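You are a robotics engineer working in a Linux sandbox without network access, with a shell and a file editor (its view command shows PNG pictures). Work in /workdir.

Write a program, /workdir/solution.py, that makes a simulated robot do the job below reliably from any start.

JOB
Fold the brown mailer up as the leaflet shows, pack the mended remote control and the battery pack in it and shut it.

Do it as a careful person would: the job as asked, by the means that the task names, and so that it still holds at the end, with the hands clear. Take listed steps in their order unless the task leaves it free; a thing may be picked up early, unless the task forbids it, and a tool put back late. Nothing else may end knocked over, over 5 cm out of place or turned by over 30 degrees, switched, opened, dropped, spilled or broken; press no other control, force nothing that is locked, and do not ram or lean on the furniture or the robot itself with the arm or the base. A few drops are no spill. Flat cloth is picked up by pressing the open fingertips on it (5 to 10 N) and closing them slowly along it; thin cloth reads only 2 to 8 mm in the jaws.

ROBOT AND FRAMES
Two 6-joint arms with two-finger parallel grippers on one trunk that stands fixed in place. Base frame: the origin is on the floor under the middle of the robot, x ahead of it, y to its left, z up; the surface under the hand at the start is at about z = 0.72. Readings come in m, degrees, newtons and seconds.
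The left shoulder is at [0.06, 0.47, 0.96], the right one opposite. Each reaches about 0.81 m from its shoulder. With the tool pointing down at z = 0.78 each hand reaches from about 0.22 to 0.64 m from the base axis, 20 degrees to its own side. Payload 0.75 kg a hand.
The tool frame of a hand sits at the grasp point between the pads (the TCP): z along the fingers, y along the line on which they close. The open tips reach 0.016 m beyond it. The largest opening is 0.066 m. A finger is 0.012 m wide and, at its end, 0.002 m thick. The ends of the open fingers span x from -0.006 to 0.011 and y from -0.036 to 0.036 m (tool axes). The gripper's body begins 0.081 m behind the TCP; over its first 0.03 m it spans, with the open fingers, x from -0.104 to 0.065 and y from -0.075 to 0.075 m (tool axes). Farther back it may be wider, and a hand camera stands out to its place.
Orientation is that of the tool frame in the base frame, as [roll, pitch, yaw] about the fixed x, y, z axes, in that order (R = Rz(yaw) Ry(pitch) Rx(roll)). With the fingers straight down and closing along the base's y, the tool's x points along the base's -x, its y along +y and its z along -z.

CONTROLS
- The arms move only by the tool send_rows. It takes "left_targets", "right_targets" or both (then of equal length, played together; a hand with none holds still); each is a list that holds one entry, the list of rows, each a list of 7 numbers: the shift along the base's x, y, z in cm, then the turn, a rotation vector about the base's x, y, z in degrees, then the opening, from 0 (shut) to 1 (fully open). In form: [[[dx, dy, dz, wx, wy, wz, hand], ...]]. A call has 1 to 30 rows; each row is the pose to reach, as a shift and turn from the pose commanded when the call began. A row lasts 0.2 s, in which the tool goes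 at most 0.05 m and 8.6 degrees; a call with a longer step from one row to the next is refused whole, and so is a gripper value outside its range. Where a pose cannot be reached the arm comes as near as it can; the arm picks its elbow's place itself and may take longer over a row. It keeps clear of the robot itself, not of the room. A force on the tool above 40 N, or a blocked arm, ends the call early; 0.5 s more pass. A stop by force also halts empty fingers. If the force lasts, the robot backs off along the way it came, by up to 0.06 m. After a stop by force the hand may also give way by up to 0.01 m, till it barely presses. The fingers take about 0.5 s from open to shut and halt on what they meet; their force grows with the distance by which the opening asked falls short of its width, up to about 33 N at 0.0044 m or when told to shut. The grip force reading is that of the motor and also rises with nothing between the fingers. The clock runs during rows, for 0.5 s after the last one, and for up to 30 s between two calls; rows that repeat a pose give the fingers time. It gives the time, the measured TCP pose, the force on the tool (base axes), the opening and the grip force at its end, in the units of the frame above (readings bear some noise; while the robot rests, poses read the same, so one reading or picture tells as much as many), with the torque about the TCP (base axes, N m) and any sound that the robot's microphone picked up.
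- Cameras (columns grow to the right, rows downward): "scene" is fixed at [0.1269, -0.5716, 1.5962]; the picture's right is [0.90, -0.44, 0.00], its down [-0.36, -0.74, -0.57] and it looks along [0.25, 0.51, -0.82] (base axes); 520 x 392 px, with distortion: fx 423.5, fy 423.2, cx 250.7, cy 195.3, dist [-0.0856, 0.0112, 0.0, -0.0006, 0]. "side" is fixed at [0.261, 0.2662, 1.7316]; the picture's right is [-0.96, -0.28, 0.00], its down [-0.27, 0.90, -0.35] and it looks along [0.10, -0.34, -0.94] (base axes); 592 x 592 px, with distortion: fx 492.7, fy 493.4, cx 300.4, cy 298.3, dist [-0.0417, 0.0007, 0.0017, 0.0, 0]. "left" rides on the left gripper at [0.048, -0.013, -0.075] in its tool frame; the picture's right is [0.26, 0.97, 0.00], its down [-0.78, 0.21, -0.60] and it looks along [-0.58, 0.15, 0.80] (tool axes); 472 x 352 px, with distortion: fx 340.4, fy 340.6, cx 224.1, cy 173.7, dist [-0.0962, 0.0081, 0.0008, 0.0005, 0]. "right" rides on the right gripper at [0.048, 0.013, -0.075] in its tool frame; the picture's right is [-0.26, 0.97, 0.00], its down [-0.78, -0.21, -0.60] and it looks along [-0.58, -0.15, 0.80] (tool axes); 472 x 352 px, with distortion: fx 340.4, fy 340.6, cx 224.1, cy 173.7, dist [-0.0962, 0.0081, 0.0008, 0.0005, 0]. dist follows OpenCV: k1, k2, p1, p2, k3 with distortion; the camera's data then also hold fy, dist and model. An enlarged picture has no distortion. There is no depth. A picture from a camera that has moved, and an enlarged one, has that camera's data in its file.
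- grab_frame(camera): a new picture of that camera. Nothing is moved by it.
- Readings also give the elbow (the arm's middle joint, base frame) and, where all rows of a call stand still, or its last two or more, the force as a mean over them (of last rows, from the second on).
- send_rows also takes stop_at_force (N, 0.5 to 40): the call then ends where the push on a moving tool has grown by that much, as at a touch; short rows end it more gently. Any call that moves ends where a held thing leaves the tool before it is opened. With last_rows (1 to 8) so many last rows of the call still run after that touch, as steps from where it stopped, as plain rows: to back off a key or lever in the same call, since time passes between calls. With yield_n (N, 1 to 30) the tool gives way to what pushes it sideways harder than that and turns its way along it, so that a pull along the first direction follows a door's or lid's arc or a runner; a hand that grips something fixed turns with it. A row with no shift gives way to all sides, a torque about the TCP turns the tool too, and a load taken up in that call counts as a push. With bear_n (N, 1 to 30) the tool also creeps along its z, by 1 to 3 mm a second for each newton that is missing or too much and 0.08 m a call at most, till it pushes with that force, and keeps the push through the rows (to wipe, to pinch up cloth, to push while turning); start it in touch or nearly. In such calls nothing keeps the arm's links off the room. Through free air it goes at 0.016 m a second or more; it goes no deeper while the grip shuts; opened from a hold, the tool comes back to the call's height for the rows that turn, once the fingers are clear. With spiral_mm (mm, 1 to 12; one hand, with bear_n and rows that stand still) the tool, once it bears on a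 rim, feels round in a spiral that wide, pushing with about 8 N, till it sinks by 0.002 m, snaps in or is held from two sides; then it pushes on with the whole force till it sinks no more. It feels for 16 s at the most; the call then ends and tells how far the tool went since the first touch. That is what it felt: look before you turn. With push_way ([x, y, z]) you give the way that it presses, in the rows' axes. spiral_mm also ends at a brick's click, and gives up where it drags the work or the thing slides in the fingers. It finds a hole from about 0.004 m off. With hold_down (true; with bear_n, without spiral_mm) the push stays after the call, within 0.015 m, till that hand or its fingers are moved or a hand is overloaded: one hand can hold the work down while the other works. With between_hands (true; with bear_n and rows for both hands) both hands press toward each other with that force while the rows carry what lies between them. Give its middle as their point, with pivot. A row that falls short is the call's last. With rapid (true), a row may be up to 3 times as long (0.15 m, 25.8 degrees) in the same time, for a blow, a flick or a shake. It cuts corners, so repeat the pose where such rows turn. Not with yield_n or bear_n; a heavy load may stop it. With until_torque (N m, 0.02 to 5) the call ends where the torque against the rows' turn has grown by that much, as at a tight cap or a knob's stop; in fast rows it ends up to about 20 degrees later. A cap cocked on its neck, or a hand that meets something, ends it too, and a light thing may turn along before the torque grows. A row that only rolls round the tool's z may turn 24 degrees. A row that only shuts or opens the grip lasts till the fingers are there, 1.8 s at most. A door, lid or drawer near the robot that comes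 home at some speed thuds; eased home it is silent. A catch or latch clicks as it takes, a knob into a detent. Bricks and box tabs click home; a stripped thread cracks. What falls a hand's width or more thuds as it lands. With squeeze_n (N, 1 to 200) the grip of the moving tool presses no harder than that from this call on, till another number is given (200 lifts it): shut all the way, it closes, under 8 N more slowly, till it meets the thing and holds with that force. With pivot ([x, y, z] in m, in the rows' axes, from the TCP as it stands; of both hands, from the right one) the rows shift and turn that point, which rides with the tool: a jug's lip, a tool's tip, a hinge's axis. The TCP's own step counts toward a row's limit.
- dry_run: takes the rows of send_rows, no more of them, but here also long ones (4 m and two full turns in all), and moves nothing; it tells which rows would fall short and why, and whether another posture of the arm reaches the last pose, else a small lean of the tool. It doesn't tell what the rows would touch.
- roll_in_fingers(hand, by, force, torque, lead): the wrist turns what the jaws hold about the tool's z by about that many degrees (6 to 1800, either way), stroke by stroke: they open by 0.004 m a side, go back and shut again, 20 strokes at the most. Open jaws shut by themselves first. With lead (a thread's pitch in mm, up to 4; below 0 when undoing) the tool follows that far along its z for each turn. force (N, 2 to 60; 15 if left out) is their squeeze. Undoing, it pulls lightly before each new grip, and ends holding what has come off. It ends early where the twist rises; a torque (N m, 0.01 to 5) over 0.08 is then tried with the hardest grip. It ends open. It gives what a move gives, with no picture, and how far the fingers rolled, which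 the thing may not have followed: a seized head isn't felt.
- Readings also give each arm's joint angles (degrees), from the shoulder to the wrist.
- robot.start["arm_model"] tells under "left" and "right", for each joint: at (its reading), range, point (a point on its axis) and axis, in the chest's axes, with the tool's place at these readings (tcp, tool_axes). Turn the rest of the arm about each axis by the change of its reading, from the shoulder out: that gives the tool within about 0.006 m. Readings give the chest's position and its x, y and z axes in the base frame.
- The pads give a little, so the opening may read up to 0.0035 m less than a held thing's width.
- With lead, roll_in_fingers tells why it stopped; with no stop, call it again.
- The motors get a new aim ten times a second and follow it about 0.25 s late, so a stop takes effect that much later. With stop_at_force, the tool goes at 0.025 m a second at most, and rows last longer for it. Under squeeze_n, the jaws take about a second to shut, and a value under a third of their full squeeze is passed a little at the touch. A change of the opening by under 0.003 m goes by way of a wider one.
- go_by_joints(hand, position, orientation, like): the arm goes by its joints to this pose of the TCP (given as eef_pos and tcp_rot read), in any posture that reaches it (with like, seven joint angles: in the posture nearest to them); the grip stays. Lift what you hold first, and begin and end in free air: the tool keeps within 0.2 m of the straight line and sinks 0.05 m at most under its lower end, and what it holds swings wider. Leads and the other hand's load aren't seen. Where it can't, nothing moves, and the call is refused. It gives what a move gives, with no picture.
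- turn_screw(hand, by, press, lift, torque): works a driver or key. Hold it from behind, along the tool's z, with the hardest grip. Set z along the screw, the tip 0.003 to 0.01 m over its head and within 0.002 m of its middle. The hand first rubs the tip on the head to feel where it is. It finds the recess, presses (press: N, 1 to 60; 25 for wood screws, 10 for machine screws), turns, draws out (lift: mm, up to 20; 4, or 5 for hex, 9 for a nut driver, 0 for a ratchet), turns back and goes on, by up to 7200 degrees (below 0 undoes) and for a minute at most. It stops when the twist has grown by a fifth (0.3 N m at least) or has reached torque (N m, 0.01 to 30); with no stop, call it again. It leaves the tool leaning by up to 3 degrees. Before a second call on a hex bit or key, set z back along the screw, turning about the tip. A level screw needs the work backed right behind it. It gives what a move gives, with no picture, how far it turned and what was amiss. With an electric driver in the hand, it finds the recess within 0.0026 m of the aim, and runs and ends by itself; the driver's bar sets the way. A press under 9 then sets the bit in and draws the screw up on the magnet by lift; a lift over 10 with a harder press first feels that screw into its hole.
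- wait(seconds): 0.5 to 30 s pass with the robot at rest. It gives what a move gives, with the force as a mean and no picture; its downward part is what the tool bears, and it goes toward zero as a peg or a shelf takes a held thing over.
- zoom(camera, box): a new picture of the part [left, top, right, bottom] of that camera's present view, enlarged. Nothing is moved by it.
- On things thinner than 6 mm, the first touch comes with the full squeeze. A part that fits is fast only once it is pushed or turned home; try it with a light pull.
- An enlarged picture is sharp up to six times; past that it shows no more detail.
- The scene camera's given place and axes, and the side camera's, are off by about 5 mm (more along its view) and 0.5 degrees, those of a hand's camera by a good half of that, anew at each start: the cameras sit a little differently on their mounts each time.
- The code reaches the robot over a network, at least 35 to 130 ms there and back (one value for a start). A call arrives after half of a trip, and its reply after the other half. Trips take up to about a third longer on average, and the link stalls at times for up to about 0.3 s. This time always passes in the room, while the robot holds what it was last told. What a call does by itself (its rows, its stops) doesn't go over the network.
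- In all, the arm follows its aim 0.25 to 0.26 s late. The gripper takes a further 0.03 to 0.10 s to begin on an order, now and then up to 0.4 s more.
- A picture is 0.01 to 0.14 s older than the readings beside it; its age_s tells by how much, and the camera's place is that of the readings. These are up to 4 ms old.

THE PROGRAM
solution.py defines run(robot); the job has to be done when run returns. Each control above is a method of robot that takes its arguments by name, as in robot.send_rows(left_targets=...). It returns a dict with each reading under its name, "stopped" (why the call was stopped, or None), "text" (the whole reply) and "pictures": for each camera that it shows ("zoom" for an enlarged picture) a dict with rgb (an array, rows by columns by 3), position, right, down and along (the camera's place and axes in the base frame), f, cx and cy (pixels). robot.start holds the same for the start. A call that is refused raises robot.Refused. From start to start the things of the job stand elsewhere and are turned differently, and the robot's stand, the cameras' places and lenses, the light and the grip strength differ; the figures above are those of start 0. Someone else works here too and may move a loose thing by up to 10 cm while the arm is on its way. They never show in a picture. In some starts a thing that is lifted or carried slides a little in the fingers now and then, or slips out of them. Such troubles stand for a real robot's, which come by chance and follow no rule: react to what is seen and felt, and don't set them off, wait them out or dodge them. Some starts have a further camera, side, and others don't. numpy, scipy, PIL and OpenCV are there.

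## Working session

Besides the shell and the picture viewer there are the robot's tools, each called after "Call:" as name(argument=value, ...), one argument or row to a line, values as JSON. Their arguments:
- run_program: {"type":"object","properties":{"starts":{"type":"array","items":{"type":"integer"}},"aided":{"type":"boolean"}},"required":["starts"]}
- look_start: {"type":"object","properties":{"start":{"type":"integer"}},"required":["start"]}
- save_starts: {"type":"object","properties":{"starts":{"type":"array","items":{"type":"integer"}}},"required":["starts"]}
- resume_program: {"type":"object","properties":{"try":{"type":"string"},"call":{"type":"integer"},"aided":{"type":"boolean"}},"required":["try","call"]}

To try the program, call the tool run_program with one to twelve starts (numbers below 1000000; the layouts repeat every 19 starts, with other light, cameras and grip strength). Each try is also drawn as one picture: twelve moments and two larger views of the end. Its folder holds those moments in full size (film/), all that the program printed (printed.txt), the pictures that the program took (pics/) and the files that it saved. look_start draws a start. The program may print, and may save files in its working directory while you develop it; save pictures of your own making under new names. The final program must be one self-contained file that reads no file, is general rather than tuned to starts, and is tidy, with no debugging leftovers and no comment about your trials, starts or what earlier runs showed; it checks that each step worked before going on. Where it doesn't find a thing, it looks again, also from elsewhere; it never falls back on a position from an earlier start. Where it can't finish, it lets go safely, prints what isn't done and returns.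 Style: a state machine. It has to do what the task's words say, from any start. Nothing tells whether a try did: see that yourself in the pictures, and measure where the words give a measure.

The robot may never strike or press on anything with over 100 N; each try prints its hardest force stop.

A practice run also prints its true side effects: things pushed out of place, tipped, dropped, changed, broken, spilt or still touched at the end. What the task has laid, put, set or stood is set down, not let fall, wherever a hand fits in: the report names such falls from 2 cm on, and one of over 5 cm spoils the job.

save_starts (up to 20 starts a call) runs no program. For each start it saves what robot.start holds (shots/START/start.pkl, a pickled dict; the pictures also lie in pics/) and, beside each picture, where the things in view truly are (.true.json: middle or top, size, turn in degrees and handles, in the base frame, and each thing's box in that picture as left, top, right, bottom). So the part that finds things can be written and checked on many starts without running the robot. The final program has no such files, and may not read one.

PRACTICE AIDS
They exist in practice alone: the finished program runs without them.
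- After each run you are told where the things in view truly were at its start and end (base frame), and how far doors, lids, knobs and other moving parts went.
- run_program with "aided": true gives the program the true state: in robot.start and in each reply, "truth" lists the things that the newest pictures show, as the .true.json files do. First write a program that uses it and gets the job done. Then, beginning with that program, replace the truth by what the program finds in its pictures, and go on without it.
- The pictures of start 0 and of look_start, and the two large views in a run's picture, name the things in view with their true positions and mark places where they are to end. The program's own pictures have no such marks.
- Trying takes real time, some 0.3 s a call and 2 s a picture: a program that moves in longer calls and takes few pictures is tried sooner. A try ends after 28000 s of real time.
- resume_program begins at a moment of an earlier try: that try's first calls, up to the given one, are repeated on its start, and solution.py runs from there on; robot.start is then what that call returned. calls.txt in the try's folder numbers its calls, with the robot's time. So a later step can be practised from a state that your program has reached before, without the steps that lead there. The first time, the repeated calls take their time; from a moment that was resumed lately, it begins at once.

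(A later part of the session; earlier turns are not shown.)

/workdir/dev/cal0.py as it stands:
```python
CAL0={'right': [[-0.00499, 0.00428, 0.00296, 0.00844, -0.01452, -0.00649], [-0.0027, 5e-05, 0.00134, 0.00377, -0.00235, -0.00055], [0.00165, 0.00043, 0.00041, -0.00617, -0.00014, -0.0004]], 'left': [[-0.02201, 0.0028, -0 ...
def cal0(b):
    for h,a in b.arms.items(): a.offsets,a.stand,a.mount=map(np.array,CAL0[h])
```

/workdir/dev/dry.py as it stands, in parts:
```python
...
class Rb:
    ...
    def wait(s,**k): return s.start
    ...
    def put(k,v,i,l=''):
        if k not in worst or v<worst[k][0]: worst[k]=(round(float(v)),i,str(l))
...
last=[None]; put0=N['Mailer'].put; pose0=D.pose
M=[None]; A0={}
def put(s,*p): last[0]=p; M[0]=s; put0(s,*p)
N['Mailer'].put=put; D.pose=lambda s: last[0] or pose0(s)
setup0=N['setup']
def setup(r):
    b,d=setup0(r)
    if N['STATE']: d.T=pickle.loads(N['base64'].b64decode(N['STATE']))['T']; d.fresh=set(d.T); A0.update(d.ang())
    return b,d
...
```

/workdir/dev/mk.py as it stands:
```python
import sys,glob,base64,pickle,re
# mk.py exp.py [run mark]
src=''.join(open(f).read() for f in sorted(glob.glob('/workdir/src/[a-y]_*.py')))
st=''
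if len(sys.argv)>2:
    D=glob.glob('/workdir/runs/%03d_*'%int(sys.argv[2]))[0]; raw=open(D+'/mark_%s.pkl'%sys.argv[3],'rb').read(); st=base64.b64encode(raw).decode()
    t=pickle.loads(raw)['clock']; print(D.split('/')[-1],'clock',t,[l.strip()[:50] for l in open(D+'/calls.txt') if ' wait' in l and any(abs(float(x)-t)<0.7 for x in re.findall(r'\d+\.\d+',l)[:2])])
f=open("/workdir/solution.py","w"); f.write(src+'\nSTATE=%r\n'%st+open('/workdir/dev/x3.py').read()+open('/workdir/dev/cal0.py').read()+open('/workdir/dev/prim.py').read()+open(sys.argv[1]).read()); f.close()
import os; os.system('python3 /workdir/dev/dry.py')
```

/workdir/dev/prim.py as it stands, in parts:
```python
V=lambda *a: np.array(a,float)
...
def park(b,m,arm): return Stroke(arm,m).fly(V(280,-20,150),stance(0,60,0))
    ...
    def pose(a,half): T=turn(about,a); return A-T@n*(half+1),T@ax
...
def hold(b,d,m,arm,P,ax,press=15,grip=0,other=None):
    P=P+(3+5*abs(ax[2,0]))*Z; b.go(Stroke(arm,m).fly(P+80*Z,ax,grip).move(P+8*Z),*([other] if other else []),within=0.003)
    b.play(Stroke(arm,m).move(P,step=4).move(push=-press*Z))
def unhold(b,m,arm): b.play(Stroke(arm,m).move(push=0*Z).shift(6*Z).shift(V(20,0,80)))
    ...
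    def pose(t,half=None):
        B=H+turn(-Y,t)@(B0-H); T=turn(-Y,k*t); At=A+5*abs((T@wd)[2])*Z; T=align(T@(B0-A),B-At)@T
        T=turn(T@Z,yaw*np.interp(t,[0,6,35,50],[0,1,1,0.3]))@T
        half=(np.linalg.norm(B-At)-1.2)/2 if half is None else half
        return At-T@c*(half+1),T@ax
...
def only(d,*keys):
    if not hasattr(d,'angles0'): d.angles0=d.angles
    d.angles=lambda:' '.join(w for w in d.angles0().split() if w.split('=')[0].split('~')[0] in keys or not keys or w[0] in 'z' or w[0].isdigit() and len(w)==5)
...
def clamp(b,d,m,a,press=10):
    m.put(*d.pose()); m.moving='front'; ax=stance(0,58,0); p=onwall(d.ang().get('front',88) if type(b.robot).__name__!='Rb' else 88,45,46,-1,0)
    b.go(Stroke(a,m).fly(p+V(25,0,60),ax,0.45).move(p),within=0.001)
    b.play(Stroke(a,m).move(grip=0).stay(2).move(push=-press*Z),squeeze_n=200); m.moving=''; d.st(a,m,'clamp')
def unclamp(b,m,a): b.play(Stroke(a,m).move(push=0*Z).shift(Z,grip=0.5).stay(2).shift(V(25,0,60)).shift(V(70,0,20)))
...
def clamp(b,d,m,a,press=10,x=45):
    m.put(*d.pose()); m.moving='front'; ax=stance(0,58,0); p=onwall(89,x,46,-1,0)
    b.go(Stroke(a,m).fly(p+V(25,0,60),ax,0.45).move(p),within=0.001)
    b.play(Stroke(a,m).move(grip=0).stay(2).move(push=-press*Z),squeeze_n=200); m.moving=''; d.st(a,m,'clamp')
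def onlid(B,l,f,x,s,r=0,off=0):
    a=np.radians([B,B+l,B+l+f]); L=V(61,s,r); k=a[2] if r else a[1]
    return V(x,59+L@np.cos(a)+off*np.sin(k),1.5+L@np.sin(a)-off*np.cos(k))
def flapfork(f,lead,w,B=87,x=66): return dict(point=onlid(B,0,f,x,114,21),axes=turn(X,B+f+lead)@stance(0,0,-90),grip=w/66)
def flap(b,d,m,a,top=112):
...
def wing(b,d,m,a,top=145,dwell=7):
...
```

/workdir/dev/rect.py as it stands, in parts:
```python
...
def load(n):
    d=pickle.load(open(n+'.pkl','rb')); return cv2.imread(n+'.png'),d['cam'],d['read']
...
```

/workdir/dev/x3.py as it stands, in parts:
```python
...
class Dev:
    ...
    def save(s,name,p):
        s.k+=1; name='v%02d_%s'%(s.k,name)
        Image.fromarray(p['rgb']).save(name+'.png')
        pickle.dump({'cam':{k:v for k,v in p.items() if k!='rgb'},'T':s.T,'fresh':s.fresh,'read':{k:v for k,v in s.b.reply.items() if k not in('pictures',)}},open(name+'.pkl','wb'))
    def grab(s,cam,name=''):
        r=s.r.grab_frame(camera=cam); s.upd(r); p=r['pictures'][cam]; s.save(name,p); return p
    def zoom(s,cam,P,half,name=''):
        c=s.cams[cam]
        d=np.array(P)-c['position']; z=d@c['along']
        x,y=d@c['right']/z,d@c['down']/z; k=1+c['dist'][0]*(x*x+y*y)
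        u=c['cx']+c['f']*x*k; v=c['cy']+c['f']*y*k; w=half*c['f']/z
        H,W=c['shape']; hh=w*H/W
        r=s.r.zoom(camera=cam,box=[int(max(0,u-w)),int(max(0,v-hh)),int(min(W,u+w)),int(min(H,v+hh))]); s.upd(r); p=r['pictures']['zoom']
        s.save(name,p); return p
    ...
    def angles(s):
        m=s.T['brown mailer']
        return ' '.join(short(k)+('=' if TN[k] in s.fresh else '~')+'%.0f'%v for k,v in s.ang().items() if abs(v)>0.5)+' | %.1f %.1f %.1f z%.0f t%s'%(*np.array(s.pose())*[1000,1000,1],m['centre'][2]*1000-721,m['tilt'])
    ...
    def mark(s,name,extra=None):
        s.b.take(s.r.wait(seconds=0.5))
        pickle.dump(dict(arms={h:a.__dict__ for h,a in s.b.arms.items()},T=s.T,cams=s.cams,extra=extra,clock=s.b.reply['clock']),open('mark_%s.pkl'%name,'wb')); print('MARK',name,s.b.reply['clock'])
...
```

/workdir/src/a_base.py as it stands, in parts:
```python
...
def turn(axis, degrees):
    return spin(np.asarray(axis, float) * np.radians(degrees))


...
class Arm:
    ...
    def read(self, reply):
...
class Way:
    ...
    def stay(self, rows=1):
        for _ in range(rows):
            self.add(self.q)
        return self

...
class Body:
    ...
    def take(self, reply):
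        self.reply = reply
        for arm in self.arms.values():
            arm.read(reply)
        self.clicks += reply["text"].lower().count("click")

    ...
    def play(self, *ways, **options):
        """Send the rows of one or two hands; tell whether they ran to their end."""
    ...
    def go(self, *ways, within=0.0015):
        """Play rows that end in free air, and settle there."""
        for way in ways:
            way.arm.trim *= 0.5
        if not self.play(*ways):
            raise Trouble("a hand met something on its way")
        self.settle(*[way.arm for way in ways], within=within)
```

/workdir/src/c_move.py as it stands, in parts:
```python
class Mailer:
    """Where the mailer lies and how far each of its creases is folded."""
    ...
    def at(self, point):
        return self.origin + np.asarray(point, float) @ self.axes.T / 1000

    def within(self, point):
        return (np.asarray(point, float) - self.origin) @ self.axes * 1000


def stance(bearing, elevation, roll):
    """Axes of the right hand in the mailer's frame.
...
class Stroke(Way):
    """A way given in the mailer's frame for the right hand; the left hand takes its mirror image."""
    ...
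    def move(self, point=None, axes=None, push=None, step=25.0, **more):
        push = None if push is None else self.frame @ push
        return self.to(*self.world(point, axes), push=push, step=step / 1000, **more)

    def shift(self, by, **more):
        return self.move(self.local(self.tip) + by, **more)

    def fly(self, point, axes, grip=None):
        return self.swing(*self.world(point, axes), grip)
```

```bash
cd /workdir && cat >> dev/prim.py <<'E'
def pack(b,d,m,a,name,yaw,goal,ax,width,lift):
    t=d.T[name]; m.put(*d.pose()); it=Mailer(*t['centre'][:2],t['yaw']+yaw); tip=V(0,0,4+5*abs(ax[2,0]))
    b.go(Stroke(a,it).fly(tip+110*Z,ax,1).move(tip+25*Z),within=0.001)
    b.play(Stroke(a,it).move(tip,step=8).stay()); b.play(Stroke(a,it).move(grip=0).stay(2),squeeze_n=20); print(name,'op',a.opening*1000)
    w=Stroke(a,it).move(tip+105*Z,step=15); b.play(w); p=goal+tip+3.5*Z
    b.go(Stroke(a,m).fly(p+lift+30*Z,ax).move(p+lift),within=0.001); d.grab(a.name)
    b.play(Stroke(a,m).move(p+lift*0.15,step=10).move(p,step=3).move(push=-2*Z)); d.st(a,m,'down'); d.grab('side')
    b.play(Stroke(a,m).shift(0.5*Z,grip=min(1,(width+6)/66),push=0*Z).stay(2).move(p+lift,step=12).shift(V(0,-10,30)),squeeze_n=200); d.grab(a.name); m.put(*d.pose())
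    print(name,m.within(d.T[name]['centre']),d.T[name]['yaw']-m.yaw,d.angles())
def vee(l,f,x=25,wide=None,F=1):
    Bk=np.interp(l,[0,15],[87,89]); A=onlid(Bk,l,f,x,114,25,2.5); B=onlid(Bk,l,f,x,80,0,2.5); u=A-B; w=np.linalg.norm(u); th=np.degrees(np.arctan2(u[2],u[1]))%360
    if wide: th,w=wide; A=B+w*V(0,np.cos(np.radians(th)),np.sin(np.radians(th)))
    n=V(0,-np.sin(np.radians(Bk+l)),np.cos(np.radians(Bk+l)))
    return dict(point=(A+B)/2,axes=turn(X,th-180)@stance(0,42,180),grip=min(w,66)/66,push=F*(3*n-1.5*Z))
def shut(b,d,m,L,R):
    m.put(*d.pose()); m.moving='flap,lid,wing,back'; f=vee(-8,50,F=0)
    hold(b,d,m,L,V(95,0,62),stance(0,50,0),press=15,grip=1,other=Stroke(R,m).move(V(200,40,200)).fly(f['point']+V(90,50,30),f['axes'],f['grip'])); m.put(*d.pose())
    b.go(Stroke(R,m).move(**vee(-8,50,F=0)))
    for l0,l1 in ((0,16),(16,36),(36,56),(56,70)):
        w=Stroke(R,m)
        for l in np.linspace(l0,l1,6): w.move(**vee(l,np.interp(l,[0,15,45,56],[56,62,104,113])),degrees=8)
        b.play(w); d.st(R,m,l1)
    d.grab('scene'); w=Stroke(R,m).move(**vee(72,0,wide=(212,66)))
    for l in np.linspace(75,90,4): w.move(**vee(l,0,wide=(205,66),F=1+(l-72)/12))
    b.play(w); d.st(R,m,90); b.play(Stroke(R,m).move(push=-12*Z).stay(2)); b.take(b.robot.wait(seconds=8)); d.st(R,m,'press')
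    b.play(Stroke(R,m).move(push=0*Z).shift(V(10,-8,25)).shift(V(80,0,60))); unhold(b,m,L); d.st(R,m,'off')
E
cat > dev/e45.py <<'E'
def run(robot):
    b,d=setup(robot); cal0(b); L,R=b.left,b.right; d.grab('side'); d.grab('scene'); m=Mailer(*d.pose()); print(d.angles())
    only(d,'back','lid','flap','Rw','Lw'); b.play(park(b,m,L))
    pack(b,d,m,R,'mended remote control',90,V(0,-8,0),stance(0,90,180),42,V(0,-26,66))
    pack(b,d,m,R,'battery pack',180,V(0,35,0),turn(X,25)@stance(0,90,-90),56,V(0,-35,70))
    b.play(Stroke(R,m).move(V(200,-30,150))); d.mark('k')
    clamp(b,d,m,L,14,-45); flap(b,d,m,R); wing(b,d,m,R); b.play(Stroke(R,m).move(V(220,0,160))); unclamp(b,m,L); b.play(Stroke(L,m).move(V(200,-30,150)))
    clamp(b,d,m,R,14,-45); wing(b,d,m,L); b.play(Stroke(L,m).move(V(220,0,160))); unclamp(b,m,R); b.play(Stroke(R,m).move(V(200,-30,150))); d.grab('side'); d.mark('l')
    shut(b,d,m,L,R); b.take(b.robot.wait(seconds=10)); d.grab('side'); d.zoom('scene',m.at([0,0,30]),0.16); print(d.angles0(),b.clicks)
E
python3 dev/mk.py dev/e45.py 072 j
```

```text
line [1049, 1022, 333] of 14 {'r:lid': (3, 12, 'fing'), 'r:flap': (3, 9, 'fing'), 'r:Rw': (3, 2, 'fing')}
line [1049, 1023] of 5 {'r:front': (3, 4, 'fing'), 'r:back': (3, 3, 'fing'), 'r:lid': (3, 2, 'fing')}
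line [1049, 1023] of 3 {'r:lid': (4, 0, 'rail')}
line [1049, 1024] of 7 {'r:lid': (5, 0, 'rail'), 'r:flap': (3, 6, 'rail')}
line [1049, 1025, 333] of 12 {'r:lid': (3, 2, 'fing'), 'r:flap': (3, 3, 'rail')}
line [1050, 1022, 333] of 16 {'r:lid': (6, 7, 'fing'), 'r:flap': (4, 7, 'fing'), 'r:Rw': (3, 6, 'fing')}
line [1050, 1023] of 5 {'r:front': (4, 3, 'fing')}
line [1050, 1023] of 3 {'r:front': (4, 0, 'fing')}
line [1050, 1025, 333] of 9 {'r:lid': (3, 3, 'd405'), 'r:flap': (3, 4, 'rail'), 'r:Lw': (7, 3, 'd405')}
line [1051] of 12 {'r:lid': (3, 4, 'fing'), 'r:flap': (3, 6, 'd405'), 'r:Rw': (3, 4, 'fing')}
DRY FAIL Trouble('the left arm cannot reach there') [(1052, 'clamp(b,d,m,L,14,-45); flap(b,d,m,R); wing(b,d,m,R); b.play(Stroke(R,m).move(V(220,0,160))); unclamp(b,m,L); b'), (984, 'b.go(Stroke(a,m).fly(p+V(25,0,60),ax,0.45).move(p),within=0.001)')]
072_start0 clock 493.7 ['211 493.7 s wait']
```

```bash
cd /workdir && python3 - <<'E'
s=open('dev/dry.py').read()
s=s.replace("def put(s,*p): last[0]=p; M[0]=s; put0(s,*p)","def put(s,*p):\n    if M[0] is None or M[0] is s: last[0]=p; M[0]=s\n    put0(s,*p)")
open('dev/dry.py','w').write(s)
E
python3 dev/mk.py dev/e45.py 072 j
```

```text
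line [1049, 1026] of 12 {'r:lid': (4, 11, 'rail')}
line [1049, 1027] of 11 {'r:front': (3, 0, 'fing'), 'r:lid': (4, 2, 'rail')}
line [1050, 1022, 333] of 16 {'r:lid': (3, 3, 'fing'), 'r:flap': (3, 4, 'rail'), 'r:Rw': (3, 4, 'fing')}
line [1050, 1025, 333] of 17 {'r:lid': (4, 6, 'd405'), 'r:flap': (3, 10, 'rail')}
line [1052, 997] of 10 {'r:Rw': (4, 9, 'fing')}
line [1052, 997] of 5 {'r:lid': (7, 4, 'fing'), 'r:Rw': (3, 2, 'fing')}
line [1052, 997] of 5 {'r:lid': (4, 3, 'fing'), 'r:Rw': (3, 4, 'fing')}
line [1052, 1000] of 12 {'r:lid': (4, 0, 'fing'), 'r:Rw': (3, 5, 'fing')}
line [1052, 866] of 10 {'l:front': (3, 0, 'fing')}
line [1053, 984, 333] of 24 {'r:flap': (4, 16, 'd405'), 'r:Rw': (7, 16, 'fing')}
line [1053, 866] of 10 {'r:front': (3, 0, 'fing')}
DRY FAIL Trouble('the right arm cannot reach there') [(1054, "shut(b,d,m,L,R); b.take(b.robot.wait(seconds=10)); d.grab('side'); d.zoom('scene',m.at([0,0,30]),0.16); print("), (1036, "hold(b,d,m,L,V(95,0,62),stance(0,50,0),press=15,grip=1,other=Stroke(R,m).move(V(200,40,200)).fly(f['point']+V(")]
072_start0 clock 493.7 ['211 493.7 s wait']
```

```bash
cd /workdir && python3 - <<'E'
s=open('dev/prim.py').read()
s=s.replace("axes=turn(X,B+f+lead)@stance(0,0,-90),grip=w/66)","axes=turn(X,B+f)@turn(Z,14)@turn(X,lead)@stance(0,0,-90),grip=w/66)").replace("def flapfork(f,lead,w,B=87,x=66): return dict(point=onlid(B,0,f,x,114,21)","def flapfork(f,lead,w,B=87,x=67): return dict(point=onlid(B,0,f,x,114,19)")
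s=s.replace("b.go(Stroke(a,it).fly(tip+110*Z,ax,1).move(tip+25*Z),within=0.001)","b.go(Stroke(a,it).move(tip+130*Z).fly(tip+110*Z,ax,1).move(tip+25*Z),within=0.001)")
s=s.replace("b.go(Stroke(a,m).fly(p+lift+30*Z,ax).move(p+lift),within=0.001)","b.go(Stroke(a,m).fly(V(270,-50,115),ax).move(p+lift+V(0,-15,30)).move(p+lift),within=0.001)")
s=s.replace(".move(p+lift,step=12).shift(V(0,-10,30)),squeeze_n=200); d.grab(a.name)",".move(p+lift,step=12).shift(V(0,-15,30)).move(V(270,-50,115)),squeeze_n=200); d.grab('scene')")
s=s.replace("other=Stroke(R,m).move(V(200,40,200)).fly(f['point']+V(90,50,30),f['axes'],f['grip'])","other=Stroke(R,m).move(V(200,0,200)).fly(f['point']+V(110,12,10),f['axes'],f['grip'])")
s=s.replace("b.go(Stroke(a,m).fly(p+V(25,0,60),ax,0.45).move(p),within=0.001)\n    b.play(Stroke(a,m).move(grip=0).stay(2).move(push=-press*Z),squeeze_n=200); m.moving=''; d.st(a,m,'clamp')\ndef onlid","b.go(Stroke(a,m).fly(V(200,-60,120),ax,0.45).move(p+V(25,0,50)).move(p),within=0.001)\n    b.play(Stroke(a,m).move(grip=0).stay(2).move(push=-press*Z),squeeze_n=200); m.moving=''; d.st(a,m,'clamp')\ndef onlid")
open('dev/prim.py','w').write(s)
E
python3 dev/mk.py dev/e45.py 072 j
```

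```text
line [1049, 1026] of 12 {'r:lid': (4, 11, 'rail')}
line [1049, 1027] of 22 {'r:front': (3, 0, 'fing'), 'r:lid': (4, 2, 'rail')}
line [1052, 997] of 5 {'r:Rw': (5, 4, 'fing')}
line [1052, 997] of 5 {'r:lid': (7, 4, 'fing'), 'r:Rw': (3, 4, 'fing')}
line [1052, 1000] of 12 {'r:Rw': (3, 0, 'fing')}
line [1052, 866] of 10 {'l:front': (3, 0, 'fing')}
line [1053, 866] of 10 {'r:front': (3, 0, 'fing')}
line [1054, 1036, 559, 333] of 25 {'rroom': (6, 20, '[ 18.  64.  50.  72. 111. 145.]')}
DRY FAIL Trouble('the right arm cannot reach there') [(1054, "shut(b,d,m,L,R); b.take(b.robot.wait(seconds=10)); d.grab('side'); d.zoom('scene',m.at([0,0,30]),0.16); print("), (1037, 'b.go(Stroke(R,m).move(**vee(-8,50,F=0)))')]
072_start0 clock 493.7 ['211 493.7 s wait']
```

```bash
cd /workdir && python3 - <<'E'
s=open('dev/prim.py').read()
s=s.replace("axes=turn(X,B+f)@turn(Z,14)@","axes=turn(X,B+f)@turn(Z,21)@").replace("onlid(B,0,f,x,114,19)","onlid(B,0,f,x,114,17)")
s=s.replace("def vee(l,f,x=25,","def vee(l,f,x=40,").replace("stance(0,42,180)","stance(0,np.interp(l,[0,40],[25,38]),180)")
open('dev/prim.py','w').write(s)
E
python3 dev/mk.py dev/e45.py 072 j
```

```text
line [1049, 1026] of 12 {'r:lid': (4, 11, 'rail')}
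line [1049, 1027] of 22 {'r:front': (3, 0, 'fing'), 'r:lid': (4, 2, 'rail')}
line [1052, 997] of 5 {'r:Rw': (3, 4, 'fing')}
line [1052, 1000] of 12 {'r:Rw': (3, 0, 'fing')}
line [1052, 866] of 10 {'l:front': (3, 0, 'fing')}
line [1053, 866] of 10 {'r:front': (3, 0, 'fing')}
dry ok, about 138 s
072_start0 clock 493.7 ['211 493.7 s wait']
```

Call:
resume_program(
  try="072_start0",
  call=211,
  aided=true,
)

```text
start 0: the program ran to its end; ended at 707 s after 101 calls; force stops 0; side effects: none; picture: runs/073_start0/film.png
truly, at the start (base frame, m): brown mailer middle [0.339, 0.045, 0.721], turned -97.0 degrees; mended remote control middle [0.27, -0.321, 0.728], turned -86.0 degrees; brown mailer inside top [0.343, 0.044, 0.723], turned -97.0 degrees; battery pack middle [0.475, -0.362, 0.728], turned -88.0 degrees; brown mailer back wall middle [0.428, 0.034, 0.721], turned to -0.0 degrees (shut 90.0, open 0.0); brown mailer front wall middle [0.25, 0.055, 0.721], turned to 0.0 degrees (shut 90.0, open 0.0); brown mailer left outer wall middle [0.354, 0.173, 0.721], turned to -0.0 degrees (shut 90.0, open 0.0); brown mailer right outer wall middle [0.324, -0.083, 0.721], turned to -0.0 degrees (shut 90.0, open 0.0); brown mailer left back ear middle [0.441, 0.155, 0.721], turned to 0.0 degrees (shut 90.0, open 0.0); brown mailer right back ear middle [0.412, -0.086, 0.721], turned to 0.0 degrees (shut 90.0, open 0.0); brown mailer left front ear middle [0.265, 0.175, 0.721], turned to -0.0 degrees (shut 90.0, open 0.0); brown mailer left wall top middle [0.358, 0.206, 0.721], turned to 0.0 degrees (shut 90.0, open 0.0); brown mailer right front ear middle [0.237, -0.065, 0.721], turned to -0.0 degrees (shut 90.0, open 0.0); brown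 mailer lid middle [0.515, 0.024, 0.721], turned to -0.0 degrees (shut 90.0, open 0.0); brown mailer right wall top middle [0.32, -0.117, 0.721], turned to 0.0 degrees (shut 90.0, open 0.0); brown mailer right inner wall middle [0.316, -0.15, 0.721], turned to 0.0 degrees (shut 90.0, open 0.0)
truly, at the end (base frame, m): brown mailer middle [0.368, -0.025, 0.721], turned -101.0 degrees; brown mailer right wall top middle [0.35, -0.119, 0.783], turned to 81.5 degrees (shut 90.0, open 0.0); brown mailer left lid wing middle [0.386, 0.078, 0.796], turned to -36.2 degrees (shut 90.0, open 0.0); brown mailer right front ear middle [0.317, -0.113, 0.751], turned to 89.5 degrees (shut 90.0, open 0.0); brown mailer right lid wing middle [0.351, -0.111, 0.76], turned to 88.9 degrees (shut 90.0, open 0.0); brown mailer right outer wall middle [0.349, -0.122, 0.752], turned to 89.6 degrees (shut 90.0, open 0.0); brown mailer right inner wall middle [0.351, -0.115, 0.754], turned to 97.8 degrees (shut 90.0, open 0.0); brown mailer left wall top middle [0.385, 0.068, 0.783], turned to 83.7 degrees (shut 90.0, open 0.0); brown mailer left front ear middle [0.353, 0.074, 0.751], turned to 89.5 degrees (shut 90.0, open 0.0); brown mailer left outer wall middle [0.386, 0.071, 0.752], turned to 89.5 degrees (shut 90.0, open 0.0); brown mailer left inner wall middle [0.384, 0.064, 0.753], turned to 95.5 degrees (shut 90.0, open 0.0); brown mailer lid middle [0.368, -0.026, 0.783], turned to 88.8 degrees (shut 90.0, open 0.0); brown mailer left back ear middle [0.417, 0.062, 0.75], turned to 89.5 degrees (shut 90.0, open 0.0); brown mailer tuck flap middle [0.312, -0.015, 0.756], turned to 90.8 degrees (shut 90.0, open 0.0); brown mailer front wall middle [0.309, -0.014, 0.752], turned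 to 89.1 degrees (shut 90.0, open 0.0); brown mailer back wall middle [0.425, -0.036, 0.752], turned to 91.2 degrees (shut 90.0, open 0.0)
truly, parts that move: brown mailer back wall turns from 90 (shut) to 0 (open) degrees: -0 at the start, -0 to 91.3 on the way, 91.2 at the end; brown mailer front wall turns from 90 (shut) to 0 (open) degrees: 0 at the start, 0 to 90.2 on the way, 89.1 at the end; brown mailer left outer wall turns from 90 (shut) to 0 (open) degrees: -0 at the start, -0 to 90.4 on the way, 89.5 at the end; brown mailer right outer wall turns from 90 (shut) to 0 (open) degrees: -0 at the start, -0 to 90.4 on the way, 89.6 at the end; brown mailer left back ear turns from 90 (shut) to 0 (open) degrees: 0 at the start, 0 to 90 on the way, 89.5 at the end; brown mailer right back ear turns from 90 (shut) to 0 (open) degrees: 0 at the start, 0 to 90.6 on the way, 89.5 at the end; brown mailer left front ear turns from 90 (shut) to 0 (open) degrees: -0 at the start, -0 to 90 on the way, 89.5 at the end; brown mailer left wall top turns from 90 (shut) to 0 (open) degrees: 0 at the start, 0 to 99 on the way, 83.7 at the end
366.5 z1
40 r tip [ 69.3  60.6 188.7] miss [ 2.3  2.7 -1.1] F [-0.2  3.  -0.3] op 11.2 | back=86 lid=3 flap=30 Rw=-1 Lw~1 366.4 z0
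stopped: stopped in row 5 (right hand): the held thing left the tool; the commanded pose is now the measured one
80 r tip [ 69.1  48.4 177. ] miss [ 2.1 -3.2 -3.1] F [-0.8 -0.8  6.5] op 11.4 | back=86 lid=7 flap=80 Rw=-1 Lw~1 366.3 z1
112 r tip [ 68.9  52.4 172.6] miss [1.9 0.3 1.9] F [-2.6 -0.6  5.7] op 9.4 | back=85 lid=3 flap=110 Rw=-1 Lw~1 366.9 z1
flap r tip [141.5  53.1 176.1] miss [  4.5  -1.5 -10.4] F [-1.   2.6 -3. ] op 30.1 | back=85 flap=59 Rw=-1 Lw~1 367.0 z1
45 r tip [122.8  28.5 117.9] miss [ 1.4 -4.  -4.9] F [ 2.3  5.2 -3.2] op 0.0 | back=91 lid=8 flap=59 Rw=35 Lw~1 366.4 z1
145 r tip [ 56.3  40.7 125. ] miss [ 1.   2.6 -1.7] F [ 2.3 -3.3 -0.3] op 0.0 | back=91 lid=-6 flap=59 Rw=146 Lw~1 369.1 z1
wing r tip [144.1  21.6 131.3] miss [ 1.9 -0.1 -3.1] F [-1.9  2.5 -2.8] op 0.0 | back=90 lid=-1 flap~59 Rw=86 Lw~1 369.3 z0
clamp r tip [-42.7 -62.6  47.3] miss [ 2.3 -2.8 -0.1] F [-5.1  2.1 10.3] op 2.5 | back=90 lid=-1 flap~53 Rw~86 Lw=1 367.0 z1
45 l tip [112.   46.8 149.8] miss [-9.5 14.3 26.9] F [-1.1  4.9 -2.8] op 0.0 | back=91 lid=9 flap=53 Rw~86 Lw=6 366.5 z1
145 l tip [ 59.3  69.2 154.2] miss [ 4.  31.2 27.5] F [ 3.3 -1.3  2.3] op 0.0 | back=91 lid=8 flap=53 Rw~86 Lw=12 365.7 z2
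wing l tip [137.1  39.5 159.7] miss [-5.1 17.9 25.3] F [-1.   2.9 -3.2] op 0.0 | back=91 flap~53 Rw~86 Lw=2 365.7 z2
MARK l 658.7
16 r tip [ 42.   16.8 158. ] miss [ 2.  -7.3 -2.2] F [-1.  5.  1.] op 53.2 | back~91 lid=14 flap=75 Rw=86 Lw=-2 360.8 z0
36 r tip [ 38.  -17.5 134.4] miss [ -2.  -12.2  -1.9] F [-2.7  2.   1.5] op 46.1 | back~91 lid=36 flap=100 Rw=87 Lw=-28 362.0 z0
56 r tip [ 39.1 -33.4 104.9] miss [ -0.9 -10.9  -2.3] F [-1.4  1.9  2.2] op 37.9 | back~91 lid=58 flap=113 Rw=88 Lw=-24 369.0 z1
70 r tip [ 39.6 -40.9  82.5] miss [ -0.4 -10.   -3.4] F [-0.8  0.6  5.1] op 38.0 | back~91 lid=72 flap=108 Rw=89 Lw=-29 371.4 z0
90 r tip [ 43.6 -51.2  53.1] miss [ 3.6 -1.4  0.6] F [ 6.  -2.5 16.4] op 66.0 | back~91 lid=89 flap=91 Rw=89 Lw=-36 366.0 z0
press r tip [ 43.2 -51.   53. ] miss [ 3.2 -1.2  0.6] F [ 5.9 -2.1 15.6] op 66.0 | back~91 lid=89 flap=91 Rw=89 Lw=-36 366.0 z0
off r tip [134.2 -61.9 134. ] miss [ 4.2 -4.1 -3.4] F [-2.   1.3 -2.5] op 66.0 | back~91 lid=89 flap=91 Rw=89 Lw=-36 367.6 z0
front=89 back~91 lid=89 flap=91 Rfe~90 Rbe~90 Rw=89 Ro=90 Rt=82 Ri=98 Lfe=90 Lbe=90 Lw=-36 Lo=90 Lt=84 Li=96 | 367.6 -25.4 -100.7 z0 t0 0
```

```bash
cd /workdir && head -c 2000 runs/073_start0/printed.txt; ls runs/073_start0; python3 - <<'E'
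from PIL import Image
import glob
fs=sorted(glob.glob('/workdir/runs/073_start0/v*.png'))
ims=[Image.open(f) for f in fs[2:]]
W=Image.new('RGB',(1600,1200))
for k,im in enumerate(ims[:12]):
    if im.size==(592,592): im=im.crop((120,100,460,440)).resize((400,400))
    else: im=im.resize((400,300))
    W.paste(im,(k%4*400,k//4*400))
W.save('/workdir/view/m.png')
E
```

```text
front~90 back~86 lid~1 flap~1 Rfe=90 Rbe=90 Rw=-1 Ro=90 Rt=81 Ri=98 Lfe=90 Lbe=90 Lw=1 Lo=90 Lt=81 Li=99 | 364.0 -3.6 -88.8 z0 t0
mended remote control op 41.2
down r tip [-8.4 -5.2 24.5] miss [-8.4  2.8 17. ] F [ 2.1 -1.   0.8] op 41.2 | back=86 flap~1 Rw=-1 Lw=1 366.1 z2
mended remote control [-10.3  -6.7  11. ] -88.83276500183258 back~86 lid=-2 flap=1 Rw=-1 Lw=1 366.1 z0
battery pack op 55.1
down r tip [-5.2 36.5 13.3] miss [-5.2  1.5  3.7] F [-1.2  0.2  7.2] op 55.1 | back=86 lid=-2 flap~1 Rw=-1 Lw=1 366.1 z0
battery pack [-2.9 35.1 11. ] 183.20720810010226 back~86 lid=-2 flap~1 Rw=-1 Lw=1 366.0 z0
MARK k 559.9
clamp l tip [-44.1 -58.4  47.3] miss [ 0.9  1.4 -0.2] F [-6.7  2.4 10.7] op 2.5 | back=86 lid=-1 flap~1 Rw=-1 Lw~1 366.5 z1
40 r tip [ 69.3  60.6 188.7] miss [ 2.3  2.7 -1.1] F [-0.2  3.  -0.3] op 11.2 | back=86 lid=3 flap=30 Rw=-1 Lw~1 366.4 z0
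stopped: stopped in row 5 (right hand): the held thing left the tool; the commanded pose is now the measured one
80 r tip [ 69.1  48.4 177. ] miss [ 2.1 -3.2 -3.1] F [-0.8 -0.8  6.5] op 11.4 | back=86 lid=7 flap=80 Rw=-1 Lw~1 366.3 z1
112 r tip [ 68.9  52.4 172.6] miss [1.9 0.3 1.9] F [-2.6 -0.6  5.7] op 9.4 | back=85 lid=3 flap=110 Rw=-1 Lw~1 366.9 z1
flap r tip [141.5  53.1 176.1] miss [  4.5  -1.5 -10.4] F [-1.   2.6 -3. ] op 30.1 | back=85 flap=59 Rw=-1 Lw~1 367.0 z1
45 r tip [122.8  28.5 117.9] miss [ 1.4 -4.  -4.9] F [ 2.3  5.2 -3.2] op 0.0 | back=91 lid=8 flap=59 Rw=35 Lw~1 366.4 z1
145 r tip [ 56.3  40.7 125. ] miss [ 1.   2.6 -1.7] F [ 2.3 -3.3 -0.3] op 0.0 | back=91 lid=-6 flap=59 Rw=146 Lw~1 369.1 z1
wing r tip [144.1  21.6 131.3] miss [ 1.9 -0.1 -3.1] F [-1.9  2.5 -2.8] op 0.0 | back=90 lid=-1 flap~59 Rw=86 Lw~1 369.3 z0
clamp r tip [-42.7 -62.6  47.3] miss [ 2.3 -2.8 -0.1] F [-5.1  2.1 10.3] op 2.5 | back=90 lid=-1 flap~53 Rw~86 Lw=1 367.0 z1
45 l tip [112.   46.8 149.8] miss [-9.5 14.3 26.9] F [-1.1  4.9 -2.8] op 0.0 | back=91 lid=9 flap=53 Rw~86 Lw=6 366.5 z1
145 l tip [ 59.3  69.2 154.2] miss [ 4. calls.txt
film
film.png
mark_k.pkl
mark_l.pkl
pics
printed.txt
solution.py
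v01_.pkl
v01_.png
v02_.pkl
v02_.png
v03_.pkl
v03_.png
v04_.pkl
v04_.png
v05_.pkl
v05_.png
v06_.pkl
v06_.png
v07_.pkl
v07_.png
v08_.pkl
v08_.png
v09_.pkl
v09_.png
v10_.pkl
v10_.png
v11_.pkl
v11_.png
v12_.pkl
v12_.png
v13_.pkl
v13_.png
```

View /workdir/view/m.png

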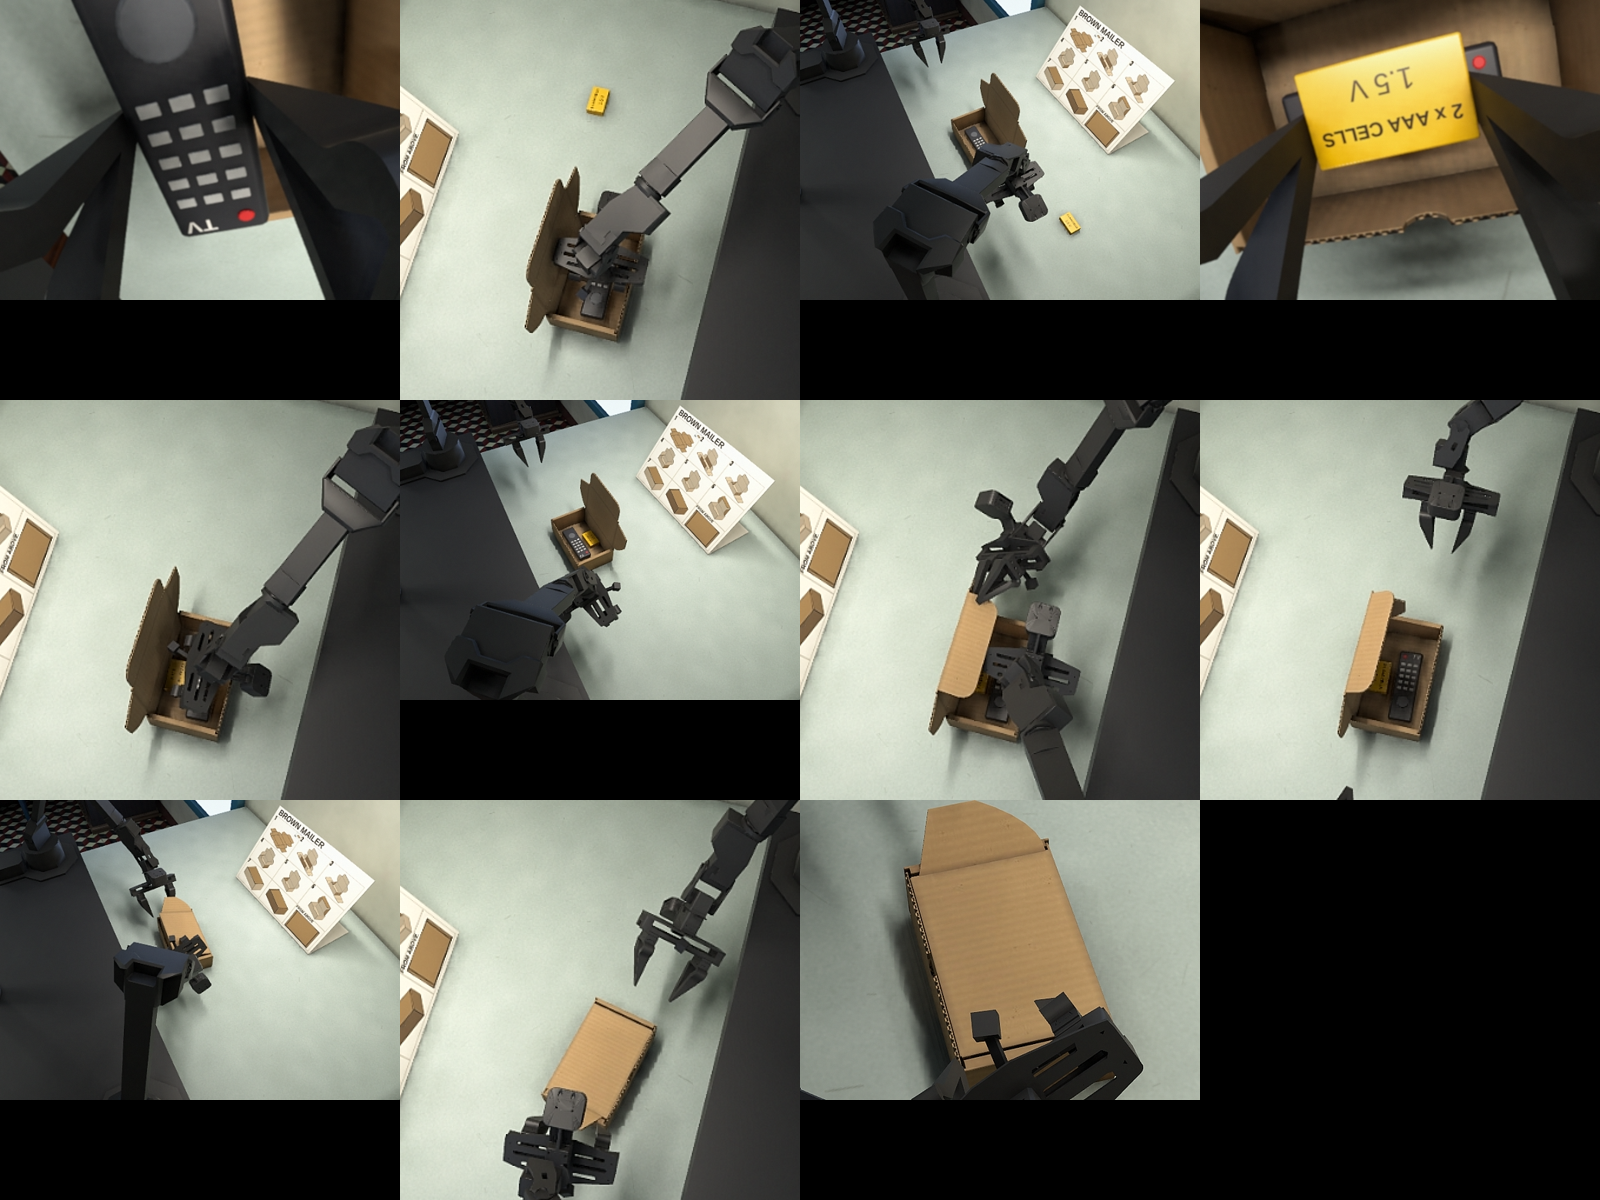

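```bash
cd /workdir
sed -n 212,232p runs/073_start0/calls.txt | cut -c1-330; echo ...; sed -n 275,292p runs/073_start0/calls.txt | cut -c1-330; python3 - <<'E'
import pickle,numpy as np
np.set_printoptions(precision=3,suppress=True,linewidth=170)
for f in ('072_start0/mark_j','073_start0/mark_k','073_start0/mark_l'):
    S=pickle.load(open('runs/%s.pkl'%f,'rb'))
    for h,a in S['arms'].items(): print(f,h,'trim',np.degrees(a['trim']),'short',np.degrees(a['goal']-a['q']),'aim-tcp',(a['aim'][0]-a['tcp'])*1000)
E
```

```text
212 493.6 s grab_frame
213 494.1 s grab_frame
214 496.5 s send_rows
215 502.0 s send_rows
216 502.8 s send_rows
217 503.6 s send_rows
218 504.4 s send_rows
219 506.1 s send_rows
220 508.1 s send_rows
221 510.1 s send_rows
222 515.0 s send_rows
223 515.8 s send_rows
224 516.6 s send_rows
225 517.5 s send_rows
226 517.6 s grab_frame
227 520.8 s send_rows
228 520.9 s grab_frame
229 526.4 s send_rows
230 526.5 s grab_frame
231 531.5 s send_rows
232 532.3 s send_rows
...
275 624.6 s send_rows
276 625.4 s send_rows
277 626.2 s send_rows
278 627.9 s send_rows
279 633.2 s send_rows
280 634.1 s send_rows
281 634.9 s send_rows
282 635.7 s send_rows
283 638.0 s send_rows
284 641.2 s send_rows
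285 648.8 s wait
286 651.1 s send_rows
287 652.5 s send_rows
288 655.1 s send_rows
289 657.2 s send_rows
290 657.3 s grab_frame
291 658.7 s wait
292 664.2 s send_rows
072_start0/mark_j left trim [-1.358  0.323  1.432  1.129 -1.432 -1.137] short [ 1.085 -0.116 -1.832 -0.89   1.789  0.791] aim-tcp [ 3.423 -3.779 12.54 ]
072_start0/mark_j right trim [-0.167  0.447 -0.58  -0.253  0.235  0.335] short [ 0.34   0.509  1.09  -0.461 -0.713 -0.811] aim-tcp [-0.487 -2.934 -0.331]
073_start0/mark_k left trim [-1.358  0.323  1.432  1.129 -1.432 -1.137] short [ 1.063  0.206 -1.978 -0.778  1.504  1.338] aim-tcp [ 3.885 -1.376  5.411]
073_start0/mark_k right trim [ 0.983  0.827  1.432 -1.432 -1.432  1.432] short [ 0.24   0.157  0.518 -3.026 -0.098  3.86 ] aim-tcp [-2.278  2.725 -6.374]
073_start0/mark_l left trim [ 1.432 -1.127  1.432 -1.333 -1.432  1.432] short [ 0.813  3.114  3.259 -1.281  0.028  5.561] aim-tcp [ -7.138  17.015 -16.926]
073_start0/mark_l right trim [ 0.138 -0.17  -0.033 -0.271  0.324 -0.019] short [-0.349  0.066 -0.319  0.169 -0.174  0.128] aim-tcp [ 4.431 -0.714 10.864]
```

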